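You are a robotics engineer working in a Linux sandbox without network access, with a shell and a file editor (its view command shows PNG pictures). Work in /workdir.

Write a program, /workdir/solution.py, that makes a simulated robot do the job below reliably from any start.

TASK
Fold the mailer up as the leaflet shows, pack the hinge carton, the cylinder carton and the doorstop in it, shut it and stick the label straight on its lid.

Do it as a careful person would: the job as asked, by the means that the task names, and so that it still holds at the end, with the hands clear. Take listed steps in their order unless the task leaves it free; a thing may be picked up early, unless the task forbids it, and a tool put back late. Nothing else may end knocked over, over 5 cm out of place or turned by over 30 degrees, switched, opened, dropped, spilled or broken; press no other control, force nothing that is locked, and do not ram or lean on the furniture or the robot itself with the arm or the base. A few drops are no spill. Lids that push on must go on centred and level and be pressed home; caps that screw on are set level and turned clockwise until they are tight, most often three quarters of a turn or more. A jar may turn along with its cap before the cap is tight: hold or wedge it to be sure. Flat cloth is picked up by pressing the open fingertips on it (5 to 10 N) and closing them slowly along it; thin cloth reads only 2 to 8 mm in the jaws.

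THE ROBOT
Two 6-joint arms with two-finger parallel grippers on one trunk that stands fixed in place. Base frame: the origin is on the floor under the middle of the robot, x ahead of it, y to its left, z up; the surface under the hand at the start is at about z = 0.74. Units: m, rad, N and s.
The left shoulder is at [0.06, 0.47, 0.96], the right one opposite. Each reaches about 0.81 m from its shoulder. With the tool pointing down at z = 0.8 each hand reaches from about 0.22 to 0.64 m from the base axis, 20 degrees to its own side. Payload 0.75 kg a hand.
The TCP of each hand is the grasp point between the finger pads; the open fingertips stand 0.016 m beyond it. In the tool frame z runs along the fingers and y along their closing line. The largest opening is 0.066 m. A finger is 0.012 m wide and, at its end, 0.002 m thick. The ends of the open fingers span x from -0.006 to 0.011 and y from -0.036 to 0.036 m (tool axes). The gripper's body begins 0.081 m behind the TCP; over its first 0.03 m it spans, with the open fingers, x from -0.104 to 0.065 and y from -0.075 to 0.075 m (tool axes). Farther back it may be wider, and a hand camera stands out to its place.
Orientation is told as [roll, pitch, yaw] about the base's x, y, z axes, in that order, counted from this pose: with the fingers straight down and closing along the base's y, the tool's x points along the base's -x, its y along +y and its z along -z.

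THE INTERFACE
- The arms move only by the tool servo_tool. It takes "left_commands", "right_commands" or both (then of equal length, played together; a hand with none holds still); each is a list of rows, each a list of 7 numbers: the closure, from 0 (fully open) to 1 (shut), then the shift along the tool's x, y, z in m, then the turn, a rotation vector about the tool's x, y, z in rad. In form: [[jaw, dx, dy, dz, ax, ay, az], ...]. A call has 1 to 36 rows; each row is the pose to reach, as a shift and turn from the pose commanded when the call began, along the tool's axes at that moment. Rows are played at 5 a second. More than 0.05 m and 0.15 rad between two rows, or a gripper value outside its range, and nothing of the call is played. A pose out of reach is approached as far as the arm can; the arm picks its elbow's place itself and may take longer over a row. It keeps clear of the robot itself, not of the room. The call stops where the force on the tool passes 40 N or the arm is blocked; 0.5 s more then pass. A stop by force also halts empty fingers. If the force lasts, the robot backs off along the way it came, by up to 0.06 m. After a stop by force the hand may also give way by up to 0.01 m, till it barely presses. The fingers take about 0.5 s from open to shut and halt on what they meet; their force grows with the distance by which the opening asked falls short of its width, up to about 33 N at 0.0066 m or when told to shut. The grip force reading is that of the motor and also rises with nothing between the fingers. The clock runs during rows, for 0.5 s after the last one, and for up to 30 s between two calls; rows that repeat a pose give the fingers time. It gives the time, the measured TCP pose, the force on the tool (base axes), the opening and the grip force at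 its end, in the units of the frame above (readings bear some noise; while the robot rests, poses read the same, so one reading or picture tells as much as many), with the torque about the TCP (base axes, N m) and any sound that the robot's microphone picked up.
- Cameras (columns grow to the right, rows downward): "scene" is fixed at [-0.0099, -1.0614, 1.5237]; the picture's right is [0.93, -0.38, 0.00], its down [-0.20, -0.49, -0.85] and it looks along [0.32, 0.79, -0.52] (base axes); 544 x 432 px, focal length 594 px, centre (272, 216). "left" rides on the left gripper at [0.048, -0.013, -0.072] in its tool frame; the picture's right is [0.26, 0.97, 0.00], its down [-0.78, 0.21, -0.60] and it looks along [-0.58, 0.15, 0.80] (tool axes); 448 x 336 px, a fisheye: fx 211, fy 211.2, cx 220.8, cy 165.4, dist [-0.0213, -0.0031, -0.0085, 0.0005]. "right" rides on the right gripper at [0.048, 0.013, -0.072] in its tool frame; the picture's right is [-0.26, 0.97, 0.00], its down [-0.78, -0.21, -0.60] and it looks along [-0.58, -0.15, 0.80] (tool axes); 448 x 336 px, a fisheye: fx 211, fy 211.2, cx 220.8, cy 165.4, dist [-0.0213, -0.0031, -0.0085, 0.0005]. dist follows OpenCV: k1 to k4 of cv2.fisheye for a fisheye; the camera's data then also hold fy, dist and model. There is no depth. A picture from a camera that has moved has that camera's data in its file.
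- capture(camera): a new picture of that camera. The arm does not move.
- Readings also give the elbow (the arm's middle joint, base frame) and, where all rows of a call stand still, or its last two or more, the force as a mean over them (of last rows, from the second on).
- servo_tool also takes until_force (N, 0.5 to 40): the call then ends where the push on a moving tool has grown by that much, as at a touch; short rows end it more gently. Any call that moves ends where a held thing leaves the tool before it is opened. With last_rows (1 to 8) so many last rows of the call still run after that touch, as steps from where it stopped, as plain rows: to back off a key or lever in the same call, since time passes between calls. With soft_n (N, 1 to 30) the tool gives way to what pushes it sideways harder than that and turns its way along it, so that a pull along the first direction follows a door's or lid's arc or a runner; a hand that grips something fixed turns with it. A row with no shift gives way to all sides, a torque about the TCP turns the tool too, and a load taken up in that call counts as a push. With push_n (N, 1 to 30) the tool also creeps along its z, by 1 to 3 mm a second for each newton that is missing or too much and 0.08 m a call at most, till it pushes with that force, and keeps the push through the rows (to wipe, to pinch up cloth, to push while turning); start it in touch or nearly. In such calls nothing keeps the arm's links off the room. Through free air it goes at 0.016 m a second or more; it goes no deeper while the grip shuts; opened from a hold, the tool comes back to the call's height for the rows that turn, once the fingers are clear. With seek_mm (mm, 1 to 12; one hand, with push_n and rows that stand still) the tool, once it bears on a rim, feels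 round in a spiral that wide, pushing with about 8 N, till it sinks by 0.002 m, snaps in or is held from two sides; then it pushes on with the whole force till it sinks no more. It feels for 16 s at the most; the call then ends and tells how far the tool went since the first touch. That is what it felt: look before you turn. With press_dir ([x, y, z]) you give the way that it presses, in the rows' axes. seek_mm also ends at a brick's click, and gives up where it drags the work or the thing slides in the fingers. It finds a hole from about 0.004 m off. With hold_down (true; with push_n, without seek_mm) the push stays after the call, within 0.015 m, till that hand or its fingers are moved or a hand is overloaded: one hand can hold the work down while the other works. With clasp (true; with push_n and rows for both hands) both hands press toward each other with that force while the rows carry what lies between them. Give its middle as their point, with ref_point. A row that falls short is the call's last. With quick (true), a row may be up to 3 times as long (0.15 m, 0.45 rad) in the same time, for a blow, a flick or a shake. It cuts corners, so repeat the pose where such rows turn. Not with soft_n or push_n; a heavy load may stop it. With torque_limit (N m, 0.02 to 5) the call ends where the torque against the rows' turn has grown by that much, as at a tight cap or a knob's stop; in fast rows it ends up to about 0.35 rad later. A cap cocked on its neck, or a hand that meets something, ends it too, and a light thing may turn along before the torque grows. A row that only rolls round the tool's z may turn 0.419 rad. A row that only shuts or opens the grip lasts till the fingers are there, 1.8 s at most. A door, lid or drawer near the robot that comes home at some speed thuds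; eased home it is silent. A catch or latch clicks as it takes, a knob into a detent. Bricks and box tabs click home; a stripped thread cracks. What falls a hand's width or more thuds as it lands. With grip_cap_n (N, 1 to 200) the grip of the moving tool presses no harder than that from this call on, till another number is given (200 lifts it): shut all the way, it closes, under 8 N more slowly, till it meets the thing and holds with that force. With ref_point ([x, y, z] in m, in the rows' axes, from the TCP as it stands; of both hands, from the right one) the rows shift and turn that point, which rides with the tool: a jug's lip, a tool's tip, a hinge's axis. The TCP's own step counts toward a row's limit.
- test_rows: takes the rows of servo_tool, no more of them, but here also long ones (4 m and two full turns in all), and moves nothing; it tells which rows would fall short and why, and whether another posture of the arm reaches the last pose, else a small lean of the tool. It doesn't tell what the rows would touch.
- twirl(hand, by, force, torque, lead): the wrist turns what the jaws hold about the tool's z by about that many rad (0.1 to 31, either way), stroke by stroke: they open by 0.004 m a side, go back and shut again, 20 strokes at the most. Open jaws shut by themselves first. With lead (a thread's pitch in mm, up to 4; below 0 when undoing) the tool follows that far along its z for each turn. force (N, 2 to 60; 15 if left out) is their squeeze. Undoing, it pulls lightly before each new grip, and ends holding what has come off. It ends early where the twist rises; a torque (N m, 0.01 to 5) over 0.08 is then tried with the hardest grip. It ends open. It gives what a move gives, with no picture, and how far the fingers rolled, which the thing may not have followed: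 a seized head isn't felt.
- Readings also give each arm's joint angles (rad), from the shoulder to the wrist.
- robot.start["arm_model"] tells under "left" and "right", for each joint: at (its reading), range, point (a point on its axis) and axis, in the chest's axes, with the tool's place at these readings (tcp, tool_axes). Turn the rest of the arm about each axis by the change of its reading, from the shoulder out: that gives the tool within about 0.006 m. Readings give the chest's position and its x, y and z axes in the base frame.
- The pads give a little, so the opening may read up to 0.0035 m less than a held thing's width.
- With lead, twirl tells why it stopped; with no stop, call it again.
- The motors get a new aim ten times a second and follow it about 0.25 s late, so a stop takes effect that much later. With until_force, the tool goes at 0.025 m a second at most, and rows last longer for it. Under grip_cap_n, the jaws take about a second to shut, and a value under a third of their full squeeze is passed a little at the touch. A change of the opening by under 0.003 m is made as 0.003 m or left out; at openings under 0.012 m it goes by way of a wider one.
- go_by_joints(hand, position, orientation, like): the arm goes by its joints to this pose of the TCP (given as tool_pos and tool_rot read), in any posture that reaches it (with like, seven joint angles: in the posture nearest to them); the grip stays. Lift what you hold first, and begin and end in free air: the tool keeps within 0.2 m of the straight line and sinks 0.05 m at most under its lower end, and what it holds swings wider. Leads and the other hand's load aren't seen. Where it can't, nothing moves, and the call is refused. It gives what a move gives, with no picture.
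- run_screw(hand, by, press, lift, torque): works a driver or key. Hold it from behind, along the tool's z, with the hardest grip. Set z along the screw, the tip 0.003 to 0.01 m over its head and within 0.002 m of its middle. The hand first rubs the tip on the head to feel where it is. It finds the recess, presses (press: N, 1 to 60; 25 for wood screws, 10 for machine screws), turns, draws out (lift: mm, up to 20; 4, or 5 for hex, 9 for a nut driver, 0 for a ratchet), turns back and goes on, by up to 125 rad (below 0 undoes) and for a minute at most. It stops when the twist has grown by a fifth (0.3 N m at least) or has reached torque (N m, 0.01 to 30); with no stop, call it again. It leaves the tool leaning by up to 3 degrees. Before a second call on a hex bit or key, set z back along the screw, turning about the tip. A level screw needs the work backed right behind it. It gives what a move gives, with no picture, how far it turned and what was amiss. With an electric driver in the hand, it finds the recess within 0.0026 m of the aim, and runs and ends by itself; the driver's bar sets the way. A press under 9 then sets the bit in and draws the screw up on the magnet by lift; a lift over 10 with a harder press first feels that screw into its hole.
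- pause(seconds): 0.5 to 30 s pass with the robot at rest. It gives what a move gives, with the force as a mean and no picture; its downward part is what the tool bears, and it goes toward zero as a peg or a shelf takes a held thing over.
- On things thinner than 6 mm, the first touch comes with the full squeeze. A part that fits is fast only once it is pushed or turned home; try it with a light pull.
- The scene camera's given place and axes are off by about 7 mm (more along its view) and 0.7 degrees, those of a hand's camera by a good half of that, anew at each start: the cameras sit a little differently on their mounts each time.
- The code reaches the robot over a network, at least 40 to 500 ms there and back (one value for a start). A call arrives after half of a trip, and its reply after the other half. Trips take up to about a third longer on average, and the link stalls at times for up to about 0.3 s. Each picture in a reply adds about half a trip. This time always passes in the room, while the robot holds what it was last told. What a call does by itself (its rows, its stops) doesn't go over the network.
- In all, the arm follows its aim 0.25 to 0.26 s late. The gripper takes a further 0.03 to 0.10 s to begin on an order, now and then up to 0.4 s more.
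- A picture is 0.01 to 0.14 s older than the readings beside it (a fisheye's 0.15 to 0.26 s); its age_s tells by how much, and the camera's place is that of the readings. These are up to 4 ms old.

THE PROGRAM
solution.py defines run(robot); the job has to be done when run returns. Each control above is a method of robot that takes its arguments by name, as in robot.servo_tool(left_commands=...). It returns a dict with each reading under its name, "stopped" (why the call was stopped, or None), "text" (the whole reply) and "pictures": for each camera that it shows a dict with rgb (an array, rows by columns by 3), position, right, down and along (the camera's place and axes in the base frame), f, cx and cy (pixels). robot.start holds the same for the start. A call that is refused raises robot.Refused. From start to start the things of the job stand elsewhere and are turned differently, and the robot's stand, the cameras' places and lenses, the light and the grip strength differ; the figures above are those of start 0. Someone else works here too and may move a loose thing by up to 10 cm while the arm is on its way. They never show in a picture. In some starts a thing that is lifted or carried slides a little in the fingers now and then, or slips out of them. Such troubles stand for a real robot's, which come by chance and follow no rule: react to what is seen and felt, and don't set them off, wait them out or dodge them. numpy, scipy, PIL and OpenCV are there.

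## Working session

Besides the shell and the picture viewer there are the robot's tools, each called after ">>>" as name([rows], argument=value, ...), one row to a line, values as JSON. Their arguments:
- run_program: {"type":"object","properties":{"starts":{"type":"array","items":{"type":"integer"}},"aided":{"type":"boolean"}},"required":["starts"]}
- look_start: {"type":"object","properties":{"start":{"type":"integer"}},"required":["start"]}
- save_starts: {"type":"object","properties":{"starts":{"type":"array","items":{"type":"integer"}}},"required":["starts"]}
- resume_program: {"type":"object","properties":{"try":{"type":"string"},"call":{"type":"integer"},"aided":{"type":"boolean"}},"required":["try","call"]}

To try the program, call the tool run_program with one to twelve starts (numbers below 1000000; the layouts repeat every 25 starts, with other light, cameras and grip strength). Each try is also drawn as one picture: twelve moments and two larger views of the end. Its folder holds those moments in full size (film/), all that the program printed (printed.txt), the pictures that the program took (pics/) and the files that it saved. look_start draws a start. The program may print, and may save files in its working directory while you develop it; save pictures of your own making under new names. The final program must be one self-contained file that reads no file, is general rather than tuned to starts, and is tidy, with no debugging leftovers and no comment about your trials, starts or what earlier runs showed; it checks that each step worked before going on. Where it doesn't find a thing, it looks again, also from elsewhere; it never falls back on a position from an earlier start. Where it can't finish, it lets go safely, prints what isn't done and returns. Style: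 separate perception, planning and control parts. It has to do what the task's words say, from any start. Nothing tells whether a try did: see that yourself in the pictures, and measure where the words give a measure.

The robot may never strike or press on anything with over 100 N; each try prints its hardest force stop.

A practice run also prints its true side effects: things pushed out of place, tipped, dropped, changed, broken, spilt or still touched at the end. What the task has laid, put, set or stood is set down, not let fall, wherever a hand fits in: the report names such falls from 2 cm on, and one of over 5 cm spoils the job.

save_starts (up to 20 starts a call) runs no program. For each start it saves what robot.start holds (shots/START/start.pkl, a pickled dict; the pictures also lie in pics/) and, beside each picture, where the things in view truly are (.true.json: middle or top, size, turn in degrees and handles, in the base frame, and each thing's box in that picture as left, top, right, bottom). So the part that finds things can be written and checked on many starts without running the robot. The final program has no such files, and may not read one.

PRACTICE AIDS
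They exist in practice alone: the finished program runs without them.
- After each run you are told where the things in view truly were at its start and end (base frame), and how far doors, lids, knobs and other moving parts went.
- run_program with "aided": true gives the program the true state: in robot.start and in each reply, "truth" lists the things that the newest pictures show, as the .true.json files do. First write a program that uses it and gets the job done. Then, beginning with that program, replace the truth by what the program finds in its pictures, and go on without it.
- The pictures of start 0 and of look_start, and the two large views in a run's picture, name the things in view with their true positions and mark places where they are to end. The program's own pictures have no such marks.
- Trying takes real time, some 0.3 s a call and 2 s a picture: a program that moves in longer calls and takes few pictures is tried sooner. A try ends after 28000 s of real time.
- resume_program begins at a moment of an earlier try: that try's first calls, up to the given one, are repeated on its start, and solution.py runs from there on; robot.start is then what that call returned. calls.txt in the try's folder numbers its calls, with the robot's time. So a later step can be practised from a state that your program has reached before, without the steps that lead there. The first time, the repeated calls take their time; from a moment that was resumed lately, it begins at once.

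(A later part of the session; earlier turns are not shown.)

>>> run_program(starts=[319,321,324,325,327,328,331,338,345,348], aided=false)

```text
start 319: the program ran to its end; ended at 1083 s after 539 calls; force stops 0; side effects: none; picture: runs/119_start319/film.png
truly, at the start (base frame, m): mailer middle [0.295, -0.038, 0.741], turned -87.0 degrees; hinge carton middle [0.379, 0.197, 0.749], turned -87.0 degrees; mailer inside top [0.299, -0.038, 0.743], turned -87.0 degrees; cylinder carton middle [0.44, 0.355, 0.75], turned -3.0 degrees; doorstop middle [0.593, 0.192, 0.75], turned 145.0 degrees; label middle [0.449, -0.362, 0.815], turned -104.0 degrees; mailer left wall top middle [0.286, 0.132, 0.741], turned to 0.0 degrees (shut 90.0, open 0.0); mailer left inner wall middle [0.284, 0.166, 0.741], turned to 0.0 degrees (shut 90.0, open 0.0); mailer left outer wall middle [0.288, 0.097, 0.741], turned to 0.0 degrees (shut 90.0, open 0.0); mailer left back ear middle [0.38, 0.094, 0.741], turned to 0.0 degrees (shut 90.0, open 0.0); mailer front wall middle [0.202, -0.043, 0.741], turned to 0.0 degrees (shut 90.0, open 0.0); mailer right outer wall middle [0.302, -0.173, 0.741], turned to 0.0 degrees (shut 90.0, open 0.0); mailer right front ear middle [0.21, -0.17, 0.741], turned to -0.0 degrees (shut 90.0, open 0.0); mailer back wall middle [0.388, -0.033, 0.741], turned to -0.0 degrees (shut 90.0, open 0.0); mailer right wall top middle [0.303, -0.208, 0.741], turned to 0.0 degrees (shut 90.0, open 0.0); mailer left front ear middle [0.197, 0.085, 0.741], turned to -0.0 degrees (shut 90.0, open 0.0)
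truly, at the end (base frame, m): mailer inside top [0.372, -0.002, 0.743], turned -90.0 degrees; label middle [0.371, -0.017, 0.804], turned -91.0 degrees; label feeder middle [0.491, -0.373, 0.777], turned -104.0 degrees; mailer right wall top middle [0.367, -0.103, 0.805], turned to 81.6 degrees (shut 90.0, open 0.0); mailer left wall top middle [0.368, 0.098, 0.805], turned to 81.1 degrees (shut 90.0, open 0.0); mailer right outer wall middle [0.367, -0.106, 0.773], turned to 89.6 degrees (shut 90.0, open 0.0); mailer right inner wall middle [0.367, -0.099, 0.774], turned to 97.7 degrees (shut 90.0, open 0.0); mailer right lid wing middle [0.368, -0.095, 0.779], turned to 89.1 degrees (shut 90.0, open 0.0); mailer left outer wall middle [0.368, 0.101, 0.773], turned to 89.6 degrees (shut 90.0, open 0.0); mailer left inner wall middle [0.368, 0.094, 0.775], turned to 98.1 degrees (shut 90.0, open 0.0); mailer left lid wing middle [0.369, 0.09, 0.779], turned to 89.1 degrees (shut 90.0, open 0.0); mailer lid middle [0.369, -0.002, 0.802], turned to 91.5 degrees (shut 90.0, open 0.0); mailer back wall middle [0.429, -0.003, 0.773], turned to 90.7 degrees (shut 90.0, open 0.0); mailer front wall middle [0.306, -0.002, 0.773], turned to 89.4 degrees (shut 90.0, open 0.0); mailer tuck flap middle [0.309, -0.002, 0.772], turned to 88.1 degrees (shut 90.0, open 0.0)
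truly, parts that move: mailer left wall top turns from 90 (shut) to 0 (open) degrees: 0 at the start, -0.2 to 98.4 on the way, 81.1 at the end; mailer left inner wall turns from 90 (shut) to 0 (open) degrees: 0 at the start, 0 to 109.7 on the way, 98.1 at the end; mailer left outer wall turns from 90 (shut) to 0 (open) degrees: 0 at the start, 0 to 90.4 on the way, 89.6 at the end; mailer left back ear turns from 90 (shut) to 0 (open) degrees: 0 at the start, -27.6 to 162.5 on the way, 89.6 at the end; mailer front wall turns from 90 (shut) to 0 (open) degrees: 0 at the start, -0.4 to 89.4 on the way, 89.4 at the end; mailer right outer wall turns from 90 (shut) to 0 (open) degrees: 0 at the start, 0 to 90.4 on the way, 89.6 at the end; mailer right front ear turns from 90 (shut) to 0 (open) degrees: -0 at the start, -2.5 to 167.4 on the way, 89.5 at the end; mailer back wall turns from 90 (shut) to 0 (open) degrees: -0 at the start, -0 to 91.1 on the way, 90.7 at the end
The mailer is folded, packed, shut and labelled.

start 321: the program ran to its end; ended at 1074 s after 540 calls; force stops 0; side effects: none; picture: runs/119_start321/film.png
truly, at the start (base frame, m): mailer middle [0.353, -0.014, 0.741], turned -85.0 degrees; hinge carton middle [0.369, 0.321, 0.749], turned 62.0 degrees; mailer inside top [0.357, -0.014, 0.743], turned -85.0 degrees; cylinder carton middle [0.471, 0.327, 0.75], turned -37.0 degrees; doorstop middle [0.607, 0.208, 0.75], turned -28.0 degrees; label middle [0.446, -0.392, 0.815], turned -84.0 degrees; mailer left inner wall middle [0.335, 0.189, 0.741], turned to 0.0 degrees (shut 90.0, open 0.0); mailer left wall top middle [0.338, 0.155, 0.741], turned to 0.0 degrees (shut 90.0, open 0.0); mailer left back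 ear middle [0.433, 0.121, 0.741], turned to 0.0 degrees (shut 90.0, open 0.0); mailer left outer wall middle [0.341, 0.12, 0.741], turned to 0.0 degrees (shut 90.0, open 0.0); mailer left lid wing middle [0.527, 0.117, 0.741], turned to 0.0 degrees (shut 90.0, open 0.0); mailer front wall middle [0.26, -0.023, 0.741], turned to 0.0 degrees (shut 90.0, open 0.0); mailer right front ear middle [0.272, -0.149, 0.741], turned to -0.0 degrees (shut 90.0, open 0.0); mailer left front ear middle [0.25, 0.104, 0.741], turned to -0.0 degrees (shut 90.0, open 0.0); mailer right outer wall middle [0.365, -0.149, 0.741], turned to 0.0 degrees (shut 90.0, open 0.0); mailer right wall top middle [0.368, -0.184, 0.741], turned to 0.0 degrees (shut 90.0, open 0.0)
truly, at the end (base frame, m): mailer inside top [0.379, -0.011, 0.743], turned -90.0 degrees; label middle [0.376, -0.032, 0.804], turned -90.0 degrees; label feeder middle [0.489, -0.387, 0.777], turned -84.0 degrees; mailer right wall top middle [0.375, -0.112, 0.805], turned to 81.2 degrees (shut 90.0, open 0.0); mailer left wall top middle [0.375, 0.089, 0.805], turned to 81.2 degrees (shut 90.0, open 0.0); mailer right outer wall middle [0.375, -0.115, 0.773], turned to 89.6 degrees (shut 90.0, open 0.0); mailer right inner wall middle [0.375, -0.108, 0.775], turned to 98.1 degrees (shut 90.0, open 0.0); mailer right lid wing middle [0.376, -0.104, 0.779], turned to 89.1 degrees (shut 90.0, open 0.0); mailer left outer wall middle [0.375, 0.092, 0.773], turned to 89.6 degrees (shut 90.0, open 0.0); mailer left inner wall middle [0.375, 0.085, 0.775], turned to 98.1 degrees (shut 90.0, open 0.0); mailer left lid wing middle [0.376, 0.081, 0.779], turned to 89.1 degrees (shut 90.0, open 0.0); mailer lid middle [0.376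, -0.011, 0.802], turned to 91.5 degrees (shut 90.0, open 0.0); mailer front wall middle [0.313, -0.012, 0.773], turned to 89.4 degrees (shut 90.0, open 0.0); mailer tuck flap middle [0.316, -0.012, 0.772], turned to 88.1 degrees (shut 90.0, open 0.0); mailer back wall middle [0.436, -0.011, 0.773], turned to 90.7 degrees (shut 90.0, open 0.0)
truly, parts that move: mailer left inner wall turns from 90 (shut) to 0 (open) degrees: 0 at the start, -0.2 to 108.7 on the way, 98.1 at the end; mailer left wall top turns from 90 (shut) to 0 (open) degrees: 0 at the start, -0.2 to 99.4 on the way, 81.2 at the end; mailer left back ear turns from 90 (shut) to 0 (open) degrees: 0 at the start, -26.7 to 163 on the way, 89.6 at the end; mailer left outer wall turns from 90 (shut) to 0 (open) degrees: 0 at the start, -0.1 to 90.4 on the way, 89.6 at the end; mailer left lid wing turns from 90 (shut) to 0 (open) degrees: 0 at the start, 0 to 170.4 on the way, 89.1 at the end; mailer front wall turns from 90 (shut) to 0 (open) degrees: 0 at the start, -0.1 to 89.7 on the way, 89.4 at the end; mailer right front ear turns from 90 (shut) to 0 (open) degrees: -0 at the start, -2.8 to 168.6 on the way, 89.5 at the end; mailer left front ear turns from 90 (shut) to 0 (open) degrees: -0 at the start, -28.1 to 162.5 on the way, 89.5 at the end
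The mailer is folded, packed, shut and labelled.

start 324: the program ran to its end; ended at 1164 s after 549 calls; force stops 0; side effects: none; picture: runs/119_start324/film.png
truly, at the start (base frame, m): mailer middle [0.349, 0.076, 0.741], turned -109.0 degrees; hinge carton middle [0.315, 0.327, 0.749], turned -27.0 degrees; mailer inside top [0.353, 0.075, 0.743], turned -109.0 degrees; cylinder carton middle [0.544, 0.269, 0.75], turned 147.0 degrees; doorstop middle [0.441, 0.359, 0.75], turned 1.0 degrees; label middle [0.558, -0.267, 0.815], turned -71.0 degrees; mailer left inner wall middle [0.414, 0.269, 0.741], turned to 0.0 degrees (shut 90.0, open 0.0); mailer left wall top middle [0.403, 0.237, 0.741], turned to 0.0 degrees (shut 90.0, open 0.0); mailer left front ear middle [0.303, 0.226, 0.741], turned to -0.0 degrees (shut 90.0, open 0.0); mailer left outer wall middle [0.392, 0.204, 0.741], turned to 0.0 degrees (shut 90.0, open 0.0); mailer right outer wall middle [0.306, -0.052, 0.741], turned to 0.0 degrees (shut 90.0, open 0.0); mailer right front ear middle [0.221, -0.016, 0.741], turned to -0.0 degrees (shut 90.0, open 0.0); mailer right wall top middle [0.295, -0.085, 0.741], turned to 0.0 degrees (shut 90.0, open 0.0); mailer front wall middle [0.261, 0.106, 0.741], turned to 0.0 degrees (shut 90.0, open 0.0); mailer right inner wall middle [0.284, -0.118, 0.741], turned to 0.0 degrees (shut 90.0, open 0.0); mailer right back ear middle [0.395, -0.074, 0.741], turned to 0.0 degrees (shut 90.0, open 0.0)
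truly, at the end (base frame, m): mailer inside top [0.376, -0.002, 0.743], turned -90.0 degrees; label middle [0.374, -0.025, 0.804], turned -91.0 degrees; mailer right wall top middle [0.371, -0.103, 0.805], turned to 80.0 degrees (shut 90.0, open 0.0); mailer left wall top middle [0.372, 0.098, 0.805], turned to 81.3 degrees (shut 90.0, open 0.0); mailer right outer wall middle [0.371, -0.106, 0.773], turned to 89.6 degrees (shut 90.0, open 0.0); mailer left outer wall middle [0.372, 0.101, 0.773], turned to 89.6 degrees (shut 90.0, open 0.0); mailer right inner wall middle [0.371, -0.099, 0.775], turned to 99.3 degrees (shut 90.0, open 0.0); mailer right lid wing middle [0.372, -0.095, 0.779], turned to 89.1 degrees (shut 90.0, open 0.0); mailer left inner wall middle [0.372, 0.094, 0.775], turned to 98.0 degrees (shut 90.0, open 0.0); mailer left lid wing middle [0.373, 0.09, 0.779], turned to 89.1 degrees (shut 90.0, open 0.0); label feeder middle [0.598, -0.253, 0.777], turned -71.0 degrees; mailer lid middle [0.373, -0.002, 0.802], turned to 91.5 degrees (shut 90.0, open 0.0); mailer front wall middle [0.31, -0.002, 0.773], turned to 89.4 degrees (shut 90.0, open 0.0); mailer tuck flap middle [0.313, -0.002, 0.772], turned to 88.1 degrees (shut 90.0, open 0.0); mailer back wall middle [0.433, -0.003, 0.773], turned to 90.7 degrees (shut 90.0, open 0.0)
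truly, parts that move: mailer left inner wall turns from 90 (shut) to 0 (open) degrees: 0 at the start, 0 to 110.1 on the way, 98 at the end; mailer left wall top turns from 90 (shut) to 0 (open) degrees: 0 at the start, -0.2 to 99.3 on the way, 81.3 at the end; mailer left front ear turns from 90 (shut) to 0 (open) degrees: -0 at the start, -27.8 to 165.6 on the way, 89.5 at the end; mailer left outer wall turns from 90 (shut) to 0 (open) degrees: 0 at the start, 0 to 90.4 on the way, 89.6 at the end; mailer right outer wall turns from 90 (shut) to 0 (open) degrees: 0 at the start, -0.3 to 90.5 on the way, 89.6 at the end; mailer right front ear turns from 90 (shut) to 0 (open) degrees: -0 at the start, -2.7 to 167.9 on the way, 89.6 at the end; mailer right wall top turns from 90 (shut) to 0 (open) degrees: 0 at the start, -0.2 to 99.5 on the way, 80 at the end; mailer front wall turns from 90 (shut) to 0 (open) degrees: 0 at the start, 0 to 90.1 on the way, 89.4 at the end
The mailer is folded, packed, shut and labelled.

start 325: the program ran to its end; ended at 1081 s after 537 calls; force stops 0; side effects: none; picture: runs/119_start325/film.png
truly, at the start (base frame, m): mailer middle [0.322, -0.031, 0.741], turned -95.0 degrees; hinge carton middle [0.522, 0.21, 0.749], turned -112.0 degrees; mailer inside top [0.326, -0.032, 0.743], turned -95.0 degrees; cylinder carton middle [0.523, 0.382, 0.75], turned -152.0 degrees; doorstop middle [0.622, 0.115, 0.75], turned 72.0 degrees; label middle [0.439, -0.427, 0.815], turned -103.0 degrees; mailer right outer wall middle [0.31, -0.166, 0.741], turned to 0.0 degrees (shut 90.0, open 0.0); mailer right wall top middle [0.306, -0.2, 0.741], turned to 0.0 degrees (shut 90.0, open 0.0); mailer right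 back ear middle [0.402, -0.167, 0.741], turned to 0.0 degrees (shut 90.0, open 0.0); mailer right inner wall middle [0.303, -0.235, 0.741], turned to 0.0 degrees (shut 90.0, open 0.0); mailer right front ear middle [0.219, -0.15, 0.741], turned to -0.0 degrees (shut 90.0, open 0.0); mailer back wall middle [0.415, -0.04, 0.741], turned to -0.0 degrees (shut 90.0, open 0.0); mailer left inner wall middle [0.342, 0.172, 0.741], turned to 0.0 degrees (shut 90.0, open 0.0); mailer left wall top middle [0.339, 0.138, 0.741], turned to 0.0 degrees (shut 90.0, open 0.0); mailer front wall middle [0.23, -0.023, 0.741], turned to 0.0 degrees (shut 90.0, open 0.0); mailer left outer wall middle [0.335, 0.103, 0.741], turned to 0.0 degrees (shut 90.0, open 0.0)
truly, at the end (base frame, m): mailer inside top [0.375, -0.003, 0.743], turned -90.0 degrees; label middle [0.372, -0.02, 0.804], turned -91.0 degrees; label feeder middle [0.481, -0.437, 0.777], turned -103.0 degrees; mailer right wall top middle [0.37, -0.103, 0.805], turned to 79.7 degrees (shut 90.0, open 0.0); mailer left wall top middle [0.371, 0.097, 0.805], turned to 80.8 degrees (shut 90.0, open 0.0); mailer right outer wall middle [0.37, -0.107, 0.773], turned to 89.6 degrees (shut 90.0, open 0.0); mailer left outer wall middle [0.371, 0.1, 0.773], turned to 89.6 degrees (shut 90.0, open 0.0); mailer right inner wall middle [0.37, -0.1, 0.775], turned to 99.5 degrees (shut 90.0, open 0.0); mailer right lid wing middle [0.371, -0.096, 0.779], turned to 89.1 degrees (shut 90.0, open 0.0); mailer left inner wall middle [0.371, 0.093, 0.775], turned to 98.5 degrees (shut 90.0, open 0.0); mailer left lid wing middle [0.372, 0.089, 0.779], turned to 89.1 degrees (shut 90.0, open 0.0); mailer lid middle [0.372, -0.003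, 0.802], turned to 91.5 degrees (shut 90.0, open 0.0); mailer back wall middle [0.432, -0.004, 0.773], turned to 90.7 degrees (shut 90.0, open 0.0); mailer front wall middle [0.309, -0.003, 0.773], turned to 89.3 degrees (shut 90.0, open 0.0); mailer tuck flap middle [0.312, -0.003, 0.772], turned to 88.1 degrees (shut 90.0, open 0.0)
truly, parts that move: mailer right outer wall turns from 90 (shut) to 0 (open) degrees: 0 at the start, -0.2 to 90.4 on the way, 89.6 at the end; mailer right wall top turns from 90 (shut) to 0 (open) degrees: 0 at the start, -0.2 to 99.1 on the way, 79.7 at the end; mailer right back ear turns from 90 (shut) to 0 (open) degrees: 0 at the start, -27.4 to 167.6 on the way, 89.6 at the end; mailer right inner wall turns from 90 (shut) to 0 (open) degrees: 0 at the start, 0 to 107.1 on the way, 99.5 at the end; mailer right front ear turns from 90 (shut) to 0 (open) degrees: -0 at the start, -2.9 to 167.4 on the way, 89.6 at the end; mailer back wall turns from 90 (shut) to 0 (open) degrees: -0 at the start, -0 to 91.2 on the way, 90.7 at the end; mailer left inner wall turns from 90 (shut) to 0 (open) degrees: 0 at the start, 0 to 110.5 on the way, 98.5 at the end; mailer left wall top turns from 90 (shut) to 0 (open) degrees: 0 at the start, -0.2 to 99.3 on the way, 80.8 at the end
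The mailer is folded, packed, shut and labelled.

start 327: the program ran to its end; ended at 1184 s after 539 calls; force stops 0; side effects: none; picture: runs/119_start327/film.png
truly, at the start (base frame, m): mailer middle [0.269, -0.082, 0.741], turned -65.0 degrees; hinge carton middle [0.473, 0.148, 0.749], turned 178.0 degrees; mailer inside top [0.272, -0.08, 0.743], turned -65.0 degrees; cylinder carton middle [0.525, 0.224, 0.75], turned 178.0 degrees; doorstop middle [0.324, 0.415, 0.75], turned 164.0 degrees; label middle [0.458, -0.363, 0.815], turned -69.0 degrees; mailer left lid wing middle [0.389, 0.1, 0.741], turned to 0.0 degrees (shut 90.0, open 0.0); mailer left back ear middle [0.299, 0.072, 0.741], turned to 0.0 degrees (shut 90.0, open 0.0); mailer back wall middle [0.353, -0.043, 0.741], turned to -0.0 degrees (shut 90.0, open 0.0); mailer front wall middle [0.184, -0.121, 0.741], turned to 0.0 degrees (shut 90.0, open 0.0); mailer right outer wall middle [0.325, -0.205, 0.741], turned to 0.0 degrees (shut 90.0, open 0.0); mailer left inner wall middle [0.184, 0.104, 0.741], turned to 0.0 degrees (shut 90.0, open 0.0); mailer right back ear middle [0.405, -0.159, 0.741], turned to 0.0 degrees (shut 90.0, open 0.0); mailer left outer wall middle [0.212, 0.041, 0.741], turned to 0.0 degrees (shut 90.0, open 0.0); mailer left wall top middle [0.198, 0.072, 0.741], turned to 0.0 degrees (shut 90.0, open 0.0); mailer right front ear middle [0.238, -0.236, 0.741], turned to -0.0 degrees (shut 90.0, open 0.0)
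truly, at the end (base frame, m): mailer inside top [0.364, -0.003, 0.743], turned -90.0 degrees; label middle [0.364, -0.021, 0.804], turned -91.0 degrees; label feeder middle [0.498, -0.347, 0.777], turned -69.0 degrees; mailer right wall top middle [0.359, -0.103, 0.805], turned to 80.2 degrees (shut 90.0, open 0.0); mailer left wall top middle [0.361, 0.097, 0.805], turned to 80.7 degrees (shut 90.0, open 0.0); mailer right outer wall middle [0.359, -0.106, 0.773], turned to 89.6 degrees (shut 90.0, open 0.0); mailer right inner wall middle [0.359, -0.099, 0.775], turned to 99.0 degrees (shut 90.0, open 0.0); mailer right lid wing middle [0.36, -0.095, 0.779], turned to 89.1 degrees (shut 90.0, open 0.0); mailer left outer wall middle [0.361, 0.101, 0.773], turned to 89.6 degrees (shut 90.0, open 0.0); mailer left inner wall middle [0.361, 0.094, 0.775], turned to 98.6 degrees (shut 90.0, open 0.0); mailer left lid wing middle [0.361, 0.09, 0.779], turned to 89.1 degrees (shut 90.0, open 0.0); mailer lid middle [0.361, -0.003, 0.802], turned to 91.5 degrees (shut 90.0, open 0.0); mailer back wall middle [0.421, -0.003, 0.773], turned to 90.7 degrees (shut 90.0, open 0.0); mailer tuck flap middle [0.301, -0.003, 0.772], turned to 88.1 degrees (shut 90.0, open 0.0); mailer front wall middle [0.298, -0.002, 0.773], turned to 89.4 degrees (shut 90.0, open 0.0); leaflet middle [0.718, -0.124, 0.873], turned -99.0 degrees
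truly, parts that move: mailer left lid wing turns from 90 (shut) to 0 (open) degrees: 0 at the start, 0 to 166.7 on the way, 89.1 at the end; mailer left back ear turns from 90 (shut) to 0 (open) degrees: 0 at the start, -26 to 165.2 on the way, 89.6 at the end; mailer back wall turns from 90 (shut) to 0 (open) degrees: -0 at the start, -0 to 91.2 on the way, 90.7 at the end; mailer front wall turns from 90 (shut) to 0 (open) degrees: 0 at the start, -0.3 to 134.1 on the way, 89.4 at the end; mailer right outer wall turns from 90 (shut) to 0 (open) degrees: 0 at the start, -0.1 to 90.4 on the way, 89.6 at the end; mailer left inner wall turns from 90 (shut) to 0 (open) degrees: 0 at the start, -0.2 to 111.1 on the way, 98.6 at the end; mailer right back ear turns from 90 (shut) to 0 (open) degrees: 0 at the start, -2.1 to 167.4 on the way, 89.6 at the end; mailer left outer wall turns from 90 (shut) to 0 (open) degrees: 0 at the start, 0 to 90.4 on the way, 89.6 at the end
The mailer is folded, packed, shut and labelled.

start 328: the program ran to its end; ended at 1176 s after 597 calls; force stops 0; side effects: none; picture: runs/119_start328/film.png
truly, at the start (base frame, m): mailer middle [0.36, -0.127, 0.741], turned -123.0 degrees; hinge carton middle [0.413, 0.267, 0.749], turned -53.0 degrees; mailer inside top [0.363, -0.129, 0.743], turned -123.0 degrees; cylinder carton middle [0.3, 0.192, 0.75], turned -23.0 degrees; doorstop middle [0.286, 0.314, 0.75], turned -109.0 degrees; label middle [0.318, -0.481, 0.815], turned -95.0 degrees; mailer right back ear middle [0.368, -0.284, 0.741], turned to 0.0 degrees (shut 90.0, open 0.0); mailer right outer wall middle [0.286, -0.24, 0.741], turned to 0.0 degrees (shut 90.0, open 0.0); mailer back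 wall middle [0.438, -0.178, 0.741], turned to -0.0 degrees (shut 90.0, open 0.0); mailer right wall top middle [0.268, -0.27, 0.741], turned to 0.0 degrees (shut 90.0, open 0.0); mailer right inner wall middle [0.249, -0.299, 0.741], turned to 0.0 degrees (shut 90.0, open 0.0); mailer right lid wing middle [0.453, -0.325, 0.741], turned to 0.0 degrees (shut 90.0, open 0.0); mailer right front ear middle [0.214, -0.184, 0.741], turned to -0.0 degrees (shut 90.0, open 0.0); mailer lid middle [0.515, -0.227, 0.741], turned to -0.0 degrees (shut 90.0, open 0.0); mailer front wall middle [0.282, -0.077, 0.741], turned to 0.0 degrees (shut 90.0, open 0.0); mailer left front ear middle [0.352, 0.03, 0.741], turned to -0.0 degrees (shut 90.0, open 0.0)
truly, at the end (base frame, m): mailer inside top [0.384, 0.0, 0.743], turned -90.0 degrees; label middle [0.374, -0.02, 0.804], turned -91.0 degrees; label feeder middle [0.361, -0.485, 0.777], turned -95.0 degrees; mailer right wall top middle [0.379, -0.1, 0.805], turned to 89.5 degrees (shut 90.0, open 0.0); mailer left wall top middle [0.38, 0.1, 0.805], turned to 81.6 degrees (shut 90.0, open 0.0); mailer right outer wall middle [0.379, -0.104, 0.773], turned to 89.6 degrees (shut 90.0, open 0.0); mailer left outer wall middle [0.38, 0.103, 0.773], turned to 89.6 degrees (shut 90.0, open 0.0); mailer right lid wing middle [0.38, -0.093, 0.779], turned to 89.1 degrees (shut 90.0, open 0.0); mailer right inner wall middle [0.379, -0.097, 0.774], turned to 89.8 degrees (shut 90.0, open 0.0); mailer left inner wall middle [0.38, 0.096, 0.774], turned to 97.7 degrees (shut 90.0, open 0.0); mailer left lid wing middle [0.381, 0.092, 0.779], turned to 89.1 degrees (shut 90.0, open 0.0); mailer lid middle [0.38, 0.0, 0.802], turned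 to 91.5 degrees (shut 90.0, open 0.0); mailer front wall middle [0.318, 0.0, 0.773], turned to 89.3 degrees (shut 90.0, open 0.0); mailer tuck flap middle [0.321, 0.0, 0.772], turned to 88.1 degrees (shut 90.0, open 0.0); mailer back wall middle [0.441, 0.0, 0.773], turned to 90.7 degrees (shut 90.0, open 0.0)
truly, parts that move: mailer right back ear turns from 90 (shut) to 0 (open) degrees: 0 at the start, -2.4 to 166.4 on the way, 89.5 at the end; mailer right outer wall turns from 90 (shut) to 0 (open) degrees: 0 at the start, -0.1 to 90.4 on the way, 89.6 at the end; mailer back wall turns from 90 (shut) to 0 (open) degrees: -0 at the start, -0 to 91.2 on the way, 90.7 at the end; mailer right wall top turns from 90 (shut) to 0 (open) degrees: 0 at the start, -0.2 to 99.3 on the way, 89.5 at the end; mailer right inner wall turns from 90 (shut) to 0 (open) degrees: 0 at the start, 0 to 108.7 on the way, 89.8 at the end; mailer right lid wing turns from 90 (shut) to 0 (open) degrees: 0 at the start, 0 to 159.7 on the way, 89.1 at the end; mailer right front ear turns from 90 (shut) to 0 (open) degrees: -0 at the start, -1.8 to 164.8 on the way, 89.5 at the end; mailer lid turns from 90 (shut) to 0 (open) degrees: -0 at the start, -1.5 to 91.5 on the way, 91.5 at the end
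The mailer is folded, packed, shut and labelled.

start 331: the program ran to its end; ended at 1197 s after 547 calls; force stops 0; side effects: none; picture: runs/119_start331/film.png
truly, at the start (base frame, m): mailer middle [0.306, -0.089, 0.741], turned -110.0 degrees; hinge carton middle [0.505, 0.33, 0.749], turned -80.0 degrees; mailer inside top [0.31, -0.09, 0.743], turned -110.0 degrees; cylinder carton middle [0.301, 0.348, 0.75], turned -98.0 degrees; doorstop middle [0.426, 0.204, 0.75], turned 111.0 degrees; label middle [0.387, -0.49, 0.815], turned -97.0 degrees; mailer back wall middle [0.394, -0.12, 0.741], turned to -0.0 degrees (shut 90.0, open 0.0); mailer right outer wall middle [0.26, -0.216, 0.741], turned to 0.0 degrees (shut 90.0, open 0.0); mailer right back ear middle [0.349, -0.24, 0.741], turned to 0.0 degrees (shut 90.0, open 0.0); mailer left inner wall middle [0.375, 0.104, 0.741], turned to 0.0 degrees (shut 90.0, open 0.0); mailer front wall middle [0.219, -0.058, 0.741], turned to 0.0 degrees (shut 90.0, open 0.0); mailer right wall top middle [0.249, -0.249, 0.741], turned to 0.0 degrees (shut 90.0, open 0.0); mailer right front ear middle [0.177, -0.178, 0.741], turned to -0.0 degrees (shut 90.0, open 0.0); mailer left wall top middle [0.363, 0.071, 0.741], turned to 0.0 degrees (shut 90.0, open 0.0); mailer lid middle [0.48, -0.151, 0.741], turned to -0.0 degrees (shut 90.0, open 0.0); mailer right inner wall middle [0.237, -0.281, 0.741], turned to 0.0 degrees (shut 90.0, open 0.0)
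truly, at the end (base frame, m): mailer inside top [0.362, -0.001, 0.743], turned -89.0 degrees; label middle [0.36, -0.023, 0.804], turned -88.0 degrees; label feeder middle [0.429, -0.495, 0.777], turned -97.0 degrees; mailer right wall top middle [0.361, -0.101, 0.805], turned to 80.0 degrees (shut 90.0, open 0.0); mailer left wall top middle [0.356, 0.099, 0.805], turned to 81.6 degrees (shut 90.0, open 0.0); mailer right outer wall middle [0.361, -0.104, 0.773], turned to 89.6 degrees (shut 90.0, open 0.0); mailer left outer wall middle [0.356, 0.103, 0.773], turned to 89.6 degrees (shut 90.0, open 0.0); mailer right inner wall middle [0.361, -0.097, 0.775], turned to 99.2 degrees (shut 90.0, open 0.0); mailer right lid wing middle [0.361, -0.093, 0.779], turned to 89.1 degrees (shut 90.0, open 0.0); mailer left inner wall middle [0.356, 0.096, 0.774], turned to 97.7 degrees (shut 90.0, open 0.0); mailer left lid wing middle [0.357, 0.092, 0.779], turned to 89.4 degrees (shut 90.0, open 0.0); mailer lid middle [0.359, -0.001, 0.802], turned to 91.5 degrees (shut 90.0, open 0.0); mailer front wall middle [0.297, -0.002, 0.773], turned to 89.4 degrees (shut 90.0, open 0.0); mailer tuck flap middle [0.3, -0.002, 0.772], turned to 88.1 degrees (shut 90.0, open 0.0); mailer back wall middle [0.419, 0.001, 0.773], turned to 90.7 degrees (shut 90.0, open 0.0)
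truly, parts that move: mailer back wall turns from 90 (shut) to 0 (open) degrees: -0 at the start, -0 to 91.2 on the way, 90.7 at the end; mailer right outer wall turns from 90 (shut) to 0 (open) degrees: 0 at the start, -0.1 to 90.4 on the way, 89.6 at the end; mailer right back ear turns from 90 (shut) to 0 (open) degrees: 0 at the start, -1.3 to 166.8 on the way, 89.6 at the end; mailer left inner wall turns from 90 (shut) to 0 (open) degrees: 0 at the start, 0 to 106.4 on the way, 97.7 at the end; mailer front wall turns from 90 (shut) to 0 (open) degrees: 0 at the start, -0.3 to 133.5 on the way, 89.4 at the end; mailer right wall top turns from 90 (shut) to 0 (open) degrees: 0 at the start, -0.2 to 99.4 on the way, 80 at the end; mailer right front ear turns from 90 (shut) to 0 (open) degrees: -0 at the start, -2.6 to 168.3 on the way, 89.6 at the end; mailer left wall top turns from 90 (shut) to 0 (open) degrees: 0 at the start, -0.1 to 98.5 on the way, 81.6 at the end
The mailer is folded, packed, shut and labelled.

start 338: the program ran to its end; ended at 1062 s after 531 calls; force stops 0; side effects: none; picture: runs/119_start338/film.png
truly, at the start (base frame, m): mailer middle [0.354, -0.002, 0.741], turned -91.0 degrees; hinge carton middle [0.306, 0.349, 0.749], turned 152.0 degrees; mailer inside top [0.358, -0.002, 0.743], turned -91.0 degrees; cylinder carton middle [0.436, 0.292, 0.75], turned -53.0 degrees; doorstop middle [0.587, 0.301, 0.75], turned -29.0 degrees; label middle [0.53, -0.295, 0.815], turned -102.0 degrees; mailer left inner wall middle [0.358, 0.203, 0.741], turned to 0.0 degrees (shut 90.0, open 0.0); mailer left wall top middle [0.358, 0.168, 0.741], turned to 0.0 degrees (shut 90.0, open 0.0); mailer left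 outer wall middle [0.357, 0.133, 0.741], turned to 0.0 degrees (shut 90.0, open 0.0); mailer front wall middle [0.261, 0.0, 0.741], turned to 0.0 degrees (shut 90.0, open 0.0); mailer right front ear middle [0.26, -0.127, 0.741], turned to -0.0 degrees (shut 90.0, open 0.0); mailer right outer wall middle [0.352, -0.137, 0.741], turned to 0.0 degrees (shut 90.0, open 0.0); mailer left front ear middle [0.265, 0.128, 0.741], turned to -0.0 degrees (shut 90.0, open 0.0); mailer left back ear middle [0.448, 0.124, 0.741], turned to 0.0 degrees (shut 90.0, open 0.0); mailer right wall top middle [0.351, -0.171, 0.741], turned to 0.0 degrees (shut 90.0, open 0.0); mailer right inner wall middle [0.35, -0.206, 0.741], turned to 0.0 degrees (shut 90.0, open 0.0)
truly, at the end (base frame, m): mailer inside top [0.378, -0.007, 0.743], turned -90.0 degrees; label middle [0.373, -0.02, 0.804], turned -91.0 degrees; label feeder middle [0.572, -0.304, 0.777], turned -102.0 degrees; mailer right wall top middle [0.374, -0.107, 0.805], turned to 80.9 degrees (shut 90.0, open 0.0); mailer left wall top middle [0.375, 0.094, 0.805], turned to 81.7 degrees (shut 90.0, open 0.0); mailer right outer wall middle [0.374, -0.11, 0.773], turned to 89.6 degrees (shut 90.0, open 0.0); mailer right inner wall middle [0.374, -0.103, 0.775], turned to 98.4 degrees (shut 90.0, open 0.0); mailer right lid wing middle [0.375, -0.099, 0.779], turned to 89.1 degrees (shut 90.0, open 0.0); mailer left outer wall middle [0.375, 0.097, 0.773], turned to 89.6 degrees (shut 90.0, open 0.0); mailer left inner wall middle [0.375, 0.09, 0.774], turned to 97.5 degrees (shut 90.0, open 0.0); mailer left lid wing middle [0.376, 0.086, 0.779], turned to 89.1 degrees (shut 90.0, open 0.0); mailer lid middle [0.375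, -0.006, 0.802], turned to 91.5 degrees (shut 90.0, open 0.0); mailer back wall middle [0.436, -0.007, 0.773], turned to 90.7 degrees (shut 90.0, open 0.0); mailer front wall middle [0.313, -0.006, 0.773], turned to 89.3 degrees (shut 90.0, open 0.0); mailer tuck flap middle [0.316, -0.006, 0.772], turned to 88.1 degrees (shut 90.0, open 0.0)
truly, parts that move: mailer left inner wall turns from 90 (shut) to 0 (open) degrees: 0 at the start, 0 to 109.8 on the way, 97.5 at the end; mailer left wall top turns from 90 (shut) to 0 (open) degrees: 0 at the start, -0.3 to 99.3 on the way, 81.7 at the end; mailer left outer wall turns from 90 (shut) to 0 (open) degrees: 0 at the start, -0.1 to 90.4 on the way, 89.6 at the end; mailer front wall turns from 90 (shut) to 0 (open) degrees: 0 at the start, -0.2 to 135.2 on the way, 89.3 at the end; mailer right front ear turns from 90 (shut) to 0 (open) degrees: -0 at the start, -2.9 to 169.5 on the way, 89.5 at the end; mailer right outer wall turns from 90 (shut) to 0 (open) degrees: 0 at the start, 0 to 90.4 on the way, 89.6 at the end; mailer left front ear turns from 90 (shut) to 0 (open) degrees: -0 at the start, -30.4 to 163 on the way, 89.5 at the end; mailer left back ear turns from 90 (shut) to 0 (open) degrees: 0 at the start, -28.3 to 163.4 on the way, 89.6 at the end
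The mailer is folded, packed, shut and labelled.

start 345: the program ran to its end; ended at 1020 s after 554 calls; force stops 0; side effects: none; picture: runs/119_start345/film.png
truly, at the start (base frame, m): mailer middle [0.316, 0.049, 0.741], turned -76.0 degrees; hinge carton middle [0.299, 0.436, 0.749], turned -178.0 degrees; mailer inside top [0.32, 0.05, 0.743], turned -76.0 degrees; cylinder carton middle [0.606, 0.296, 0.75], turned -104.0 degrees; doorstop middle [0.389, 0.311, 0.75], turned -89.0 degrees; label middle [0.463, -0.264, 0.815], turned -81.0 degrees; mailer right outer wall middle [0.348, -0.082, 0.741], turned to 0.0 degrees (shut 90.0, open 0.0); mailer right back ear middle [0.435, -0.053, 0.741], turned to 0.0 degrees (shut 90.0, open 0.0); mailer right wall top middle [0.356, -0.116, 0.741], turned to 0.0 degrees (shut 90.0, open 0.0); mailer back wall middle [0.407, 0.071, 0.741], turned to -0.0 degrees (shut 90.0, open 0.0); mailer right front ear middle [0.257, -0.096, 0.741], turned to -0.0 degrees (shut 90.0, open 0.0); mailer right inner wall middle [0.364, -0.149, 0.741], turned to 0.0 degrees (shut 90.0, open 0.0); mailer front wall middle [0.226, 0.027, 0.741], turned to 0.0 degrees (shut 90.0, open 0.0); mailer right lid wing middle [0.523, -0.02, 0.741], turned to 0.0 degrees (shut 90.0, open 0.0); mailer lid middle [0.495, 0.092, 0.741], turned to -0.0 degrees (shut 90.0, open 0.0); mailer left outer wall middle [0.284, 0.18, 0.741], turned to 0.0 degrees (shut 90.0, open 0.0)
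truly, at the end (base frame, m): mailer inside top [0.369, 0.014, 0.743], turned -90.0 degrees; label middle [0.368, -0.001, 0.804], turned -91.0 degrees; label feeder middle [0.506, -0.257, 0.777], turned -81.0 degrees; mailer left wall top middle [0.365, 0.114, 0.805], turned to 81.0 degrees (shut 90.0, open 0.0); mailer left outer wall middle [0.365, 0.118, 0.773], turned to 89.6 degrees (shut 90.0, open 0.0); mailer right wall top middle [0.364, -0.086, 0.805], turned to 81.5 degrees (shut 90.0, open 0.0); mailer left inner wall middle [0.365, 0.111, 0.775], turned to 98.2 degrees (shut 90.0, open 0.0); mailer left lid wing middle [0.366, 0.107, 0.779], turned to 89.1 degrees (shut 90.0, open 0.0); mailer right outer wall middle [0.364, -0.089, 0.773], turned to 89.6 degrees (shut 90.0, open 0.0); mailer right inner wall middle [0.364, -0.082, 0.775], turned to 97.8 degrees (shut 90.0, open 0.0); mailer right lid wing middle [0.365, -0.078, 0.779], turned to 89.1 degrees (shut 90.0, open 0.0); mailer lid middle [0.365, 0.014, 0.802], turned to 91.5 degrees (shut 90.0, open 0.0); mailer back wall middle [0.426, 0.014, 0.773], turned to 90.7 degrees (shut 90.0, open 0.0); mailer front wall middle [0.303, 0.015, 0.773], turned to 89.4 degrees (shut 90.0, open 0.0); mailer tuck flap middle [0.306, 0.015, 0.772], turned to 88.1 degrees (shut 90.0, open 0.0)
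truly, parts that move: mailer right outer wall turns from 90 (shut) to 0 (open) degrees: 0 at the start, -0.1 to 90.4 on the way, 89.6 at the end; mailer right back ear turns from 90 (shut) to 0 (open) degrees: 0 at the start, -4.5 to 166 on the way, 89.5 at the end; mailer right wall top turns from 90 (shut) to 0 (open) degrees: 0 at the start, -0.3 to 98.7 on the way, 81.5 at the end; mailer back wall turns from 90 (shut) to 0 (open) degrees: -0 at the start, -0 to 91.2 on the way, 90.7 at the end; mailer right front ear turns from 90 (shut) to 0 (open) degrees: -0 at the start, -2.9 to 171.5 on the way, 89.5 at the end; mailer right inner wall turns from 90 (shut) to 0 (open) degrees: 0 at the start, 0 to 108.5 on the way, 97.8 at the end; mailer front wall turns from 90 (shut) to 0 (open) degrees: 0 at the start, -0.2 to 89.4 on the way, 89.4 at the end; mailer right lid wing turns from 90 (shut) to 0 (open) degrees: 0 at the start, -18.3 to 171.8 on the way, 89.1 at the end
The mailer is folded, packed, shut and labelled.

start 348: the program ran to its end; ended at 841 s after 414 calls; force stops 0; side effects: none; picture: runs/119_start348/film.png
truly, at the start (base frame, m): mailer middle [0.292, 0.033, 0.741], turned -85.0 degrees; hinge carton middle [0.344, 0.369, 0.749], turned -12.0 degrees; mailer inside top [0.296, 0.033, 0.743], turned -85.0 degrees; cylinder carton middle [0.491, 0.395, 0.75], turned -175.0 degrees; doorstop middle [0.325, 0.457, 0.75], turned 150.0 degrees; label middle [0.312, -0.274, 0.815], turned -121.0 degrees; mailer front wall middle [0.199, 0.024, 0.741], turned to 0.0 degrees (shut 90.0, open 0.0); mailer back wall middle [0.385, 0.041, 0.741], turned to -0.0 degrees (shut 90.0, open 0.0); mailer right outer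 wall middle [0.304, -0.102, 0.741], turned to 0.0 degrees (shut 90.0, open 0.0); mailer right front ear middle [0.212, -0.103, 0.741], turned to -0.0 degrees (shut 90.0, open 0.0); mailer right back ear middle [0.395, -0.086, 0.741], turned to 0.0 degrees (shut 90.0, open 0.0); mailer right wall top middle [0.308, -0.136, 0.741], turned to 0.0 degrees (shut 90.0, open 0.0); mailer left outer wall middle [0.279, 0.167, 0.741], turned to 0.0 degrees (shut 90.0, open 0.0); mailer left front ear middle [0.188, 0.151, 0.741], turned to -0.0 degrees (shut 90.0, open 0.0); mailer left back ear middle [0.371, 0.168, 0.741], turned to 0.0 degrees (shut 90.0, open 0.0); mailer right inner wall middle [0.311, -0.171, 0.741], turned to 0.0 degrees (shut 90.0, open 0.0)
truly, at the end (base frame, m): mailer middle [0.387, 0.106, 0.741], turned -85.0 degrees; hinge carton middle [0.414, 0.489, 0.749], turned 121.0 degrees; mailer inside top [0.391, 0.106, 0.743], turned -85.0 degrees; cylinder carton middle [0.549, 0.432, 0.75], turned -29.0 degrees; label middle [0.312, -0.274, 0.815], turned -121.0 degrees; label feeder middle [0.349, -0.296, 0.777], turned -121.0 degrees; mailer left wall top middle [0.374, 0.248, 0.794], turned to 37.6 degrees (shut 90.0, open 0.0); mailer left inner wall middle [0.377, 0.22, 0.809], turned to 69.8 degrees (shut 90.0, open 0.0); mailer left lid wing middle [0.501, 0.233, 0.848], turned to 0.8 degrees (shut 90.0, open 0.0); mailer left outer wall middle [0.376, 0.229, 0.766], turned to 51.3 degrees (shut 90.0, open 0.0); mailer left back ear middle [0.431, 0.214, 0.781], turned to 82.5 degrees (shut 90.0, open 0.0); mailer left front ear middle [0.331, 0.205, 0.779], turned to 81.3 degrees (shut 90.0, open 0.0); mailer tuck flap middle [0.557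, 0.122, 0.922], turned to -0.0 degrees (shut 90.0, open 0.0); mailer lid middle [0.511, 0.118, 0.847], turned to -0.5 degrees (shut 90.0, open 0.0); mailer front wall middle [0.315, 0.099, 0.771], turned to 69.4 degrees (shut 90.0, open 0.0); mailer back wall middle [0.465, 0.113, 0.769], turned to 59.3 degrees (shut 90.0, open 0.0)
truly, parts that move: mailer front wall turns from 90 (shut) to 0 (open) degrees: 0 at the start, -0.1 to 89.8 on the way, 69.4 at the end; mailer back wall turns from 90 (shut) to 0 (open) degrees: -0 at the start, -0 to 89.1 on the way, 59.3 at the end; mailer right outer wall turns from 90 (shut) to 0 (open) degrees: 0 at the start, -0.1 to 2.5 on the way, 0.6 at the end; mailer right front ear turns from 90 (shut) to 0 (open) degrees: -0 at the start, -2.9 to 167.8 on the way, 65.5 at the end; mailer right back ear turns from 90 (shut) to 0 (open) degrees: 0 at the start, -1.4 to 166.9 on the way, 65.4 at the end; mailer right wall top turns from 90 (shut) to 0 (open) degrees: 0 at the start, -0.2 to 1.6 on the way, 0 at the end; mailer left outer wall turns from 90 (shut) to 0 (open) degrees: 0 at the start, -0.1 to 90.4 on the way, 51.3 at the end; mailer left front ear turns from 90 (shut) to 0 (open) degrees: -0 at the start, -24.5 to 161.2 on the way, 81.3 at the end
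Not done: roll the left side, roll the right side, pack the hinge carton, pack the cylinder carton, pack the doorstop, fold the left wing, fold the right wing, fold the tuck flap, shut the lid, stick the label on.
```

```bash
cd /workdir && cmp solution.py tmp/solution_119.py && echo same && python -m py_compile solution.py && wc -l solution.py && ls runs/119_start348 && tail -25 runs/119_start348/printed.txt
```

```text
same
2750 solution.py
calls.txt
film
film.png
pics
printed.txt
solution.py
Not done: roll the left side, roll the right side, pack the hinge carton, pack the cylinder carton, pack the doorstop, fold the left wing, fold the right wing, fold the tuck flap, shut the lid, stick the label on.
```

View /workdir/runs/119_start348/film.png

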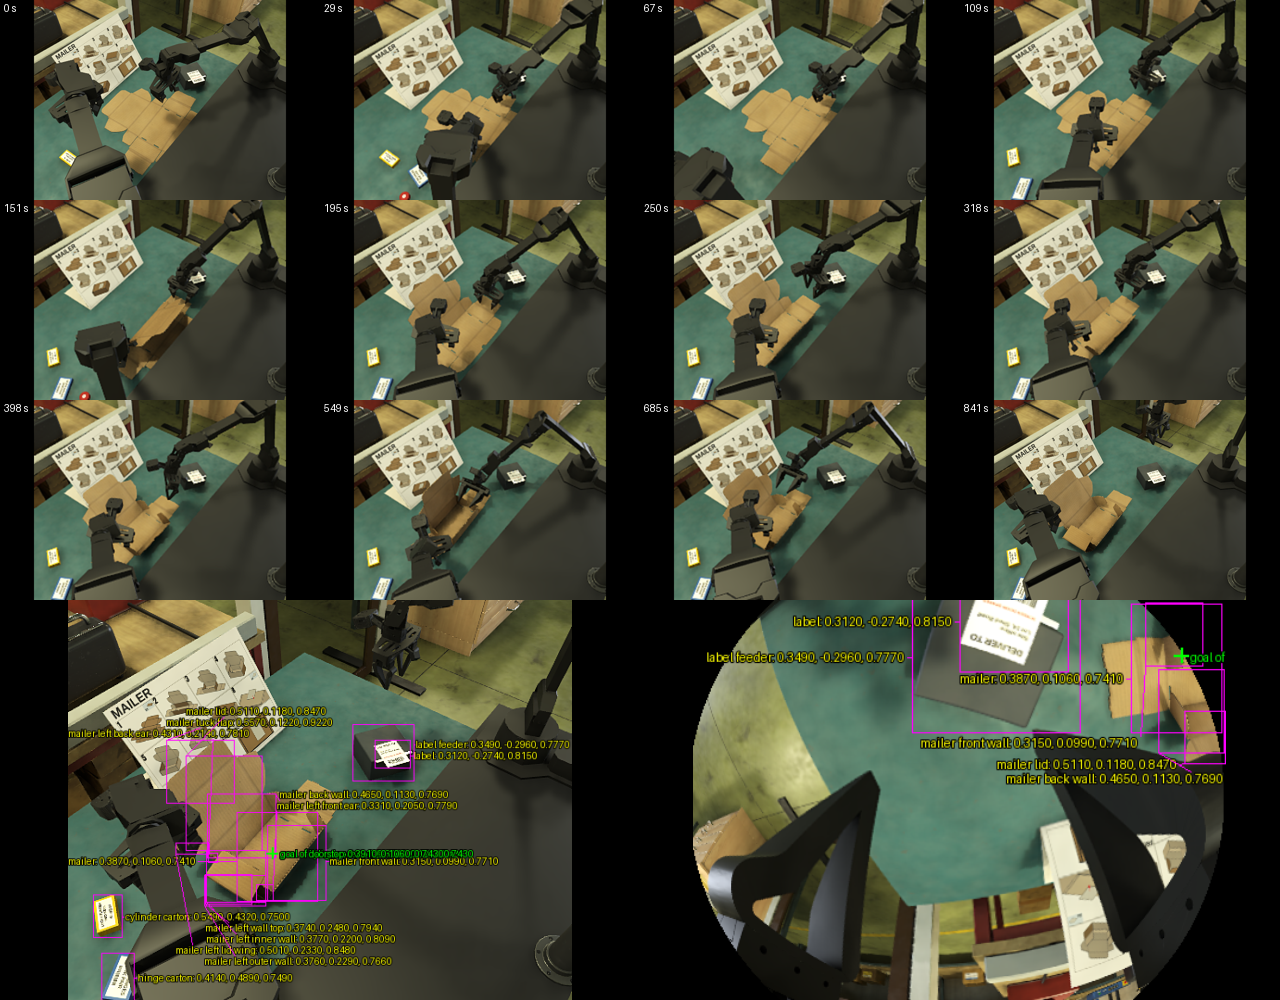

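```bash
cd /workdir && cmp solution.py runs/119_start348/solution.py && echo "same as the file that was run"; grep -nE "^\s*(import|from) " solution.py; echo ---; grep -nE "open\(|pickle|truth|imwrite|imread|np\.load|np\.save|DEBUG|TODO" solution.py; echo ---; grep -nE "print\(" solution.py; echo ---; for d in runs/119_start*; do echo "$d: $(tr '\n' ' ' < $d/printed.txt | cut -c1-160)"; done
```

```text
same as the file that was run
6:import collections
7:import contextlib
8:import functools
9:import heapq
10:import itertools
11:import re
13:import cv2
14:import numpy as np
15:from scipy.ndimage import distance_transform_edt, gaussian_filter, map_coordinates
16:from scipy.spatial import ConvexHull, cKDTree
17:from scipy.spatial.transform import Rotation
---
---
2154:        print(f"Setback: {setback}.")
2750:    print(f"Not done: {', '.join(undone)}." if undone else "The mailer is folded, packed, shut and labelled.")
---
runs/119_start319: The mailer is folded, packed, shut and labelled. 
runs/119_start321: The mailer is folded, packed, shut and labelled. 
runs/119_start324: The mailer is folded, packed, shut and labelled. 
runs/119_start325: The mailer is folded, packed, shut and labelled. 
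runs/119_start327: The mailer is folded, packed, shut and labelled. 
runs/119_start328: The mailer is folded, packed, shut and labelled. 
runs/119_start331: The mailer is folded, packed, shut and labelled. 
runs/119_start338: The mailer is folded, packed, shut and labelled. 
runs/119_start345: The mailer is folded, packed, shut and labelled. 
runs/119_start348: Not done: roll the left side, roll the right side, pack the hinge carton, pack the cylinder carton, pack the doorstop, fold the left wing, fold the right wing, 
```

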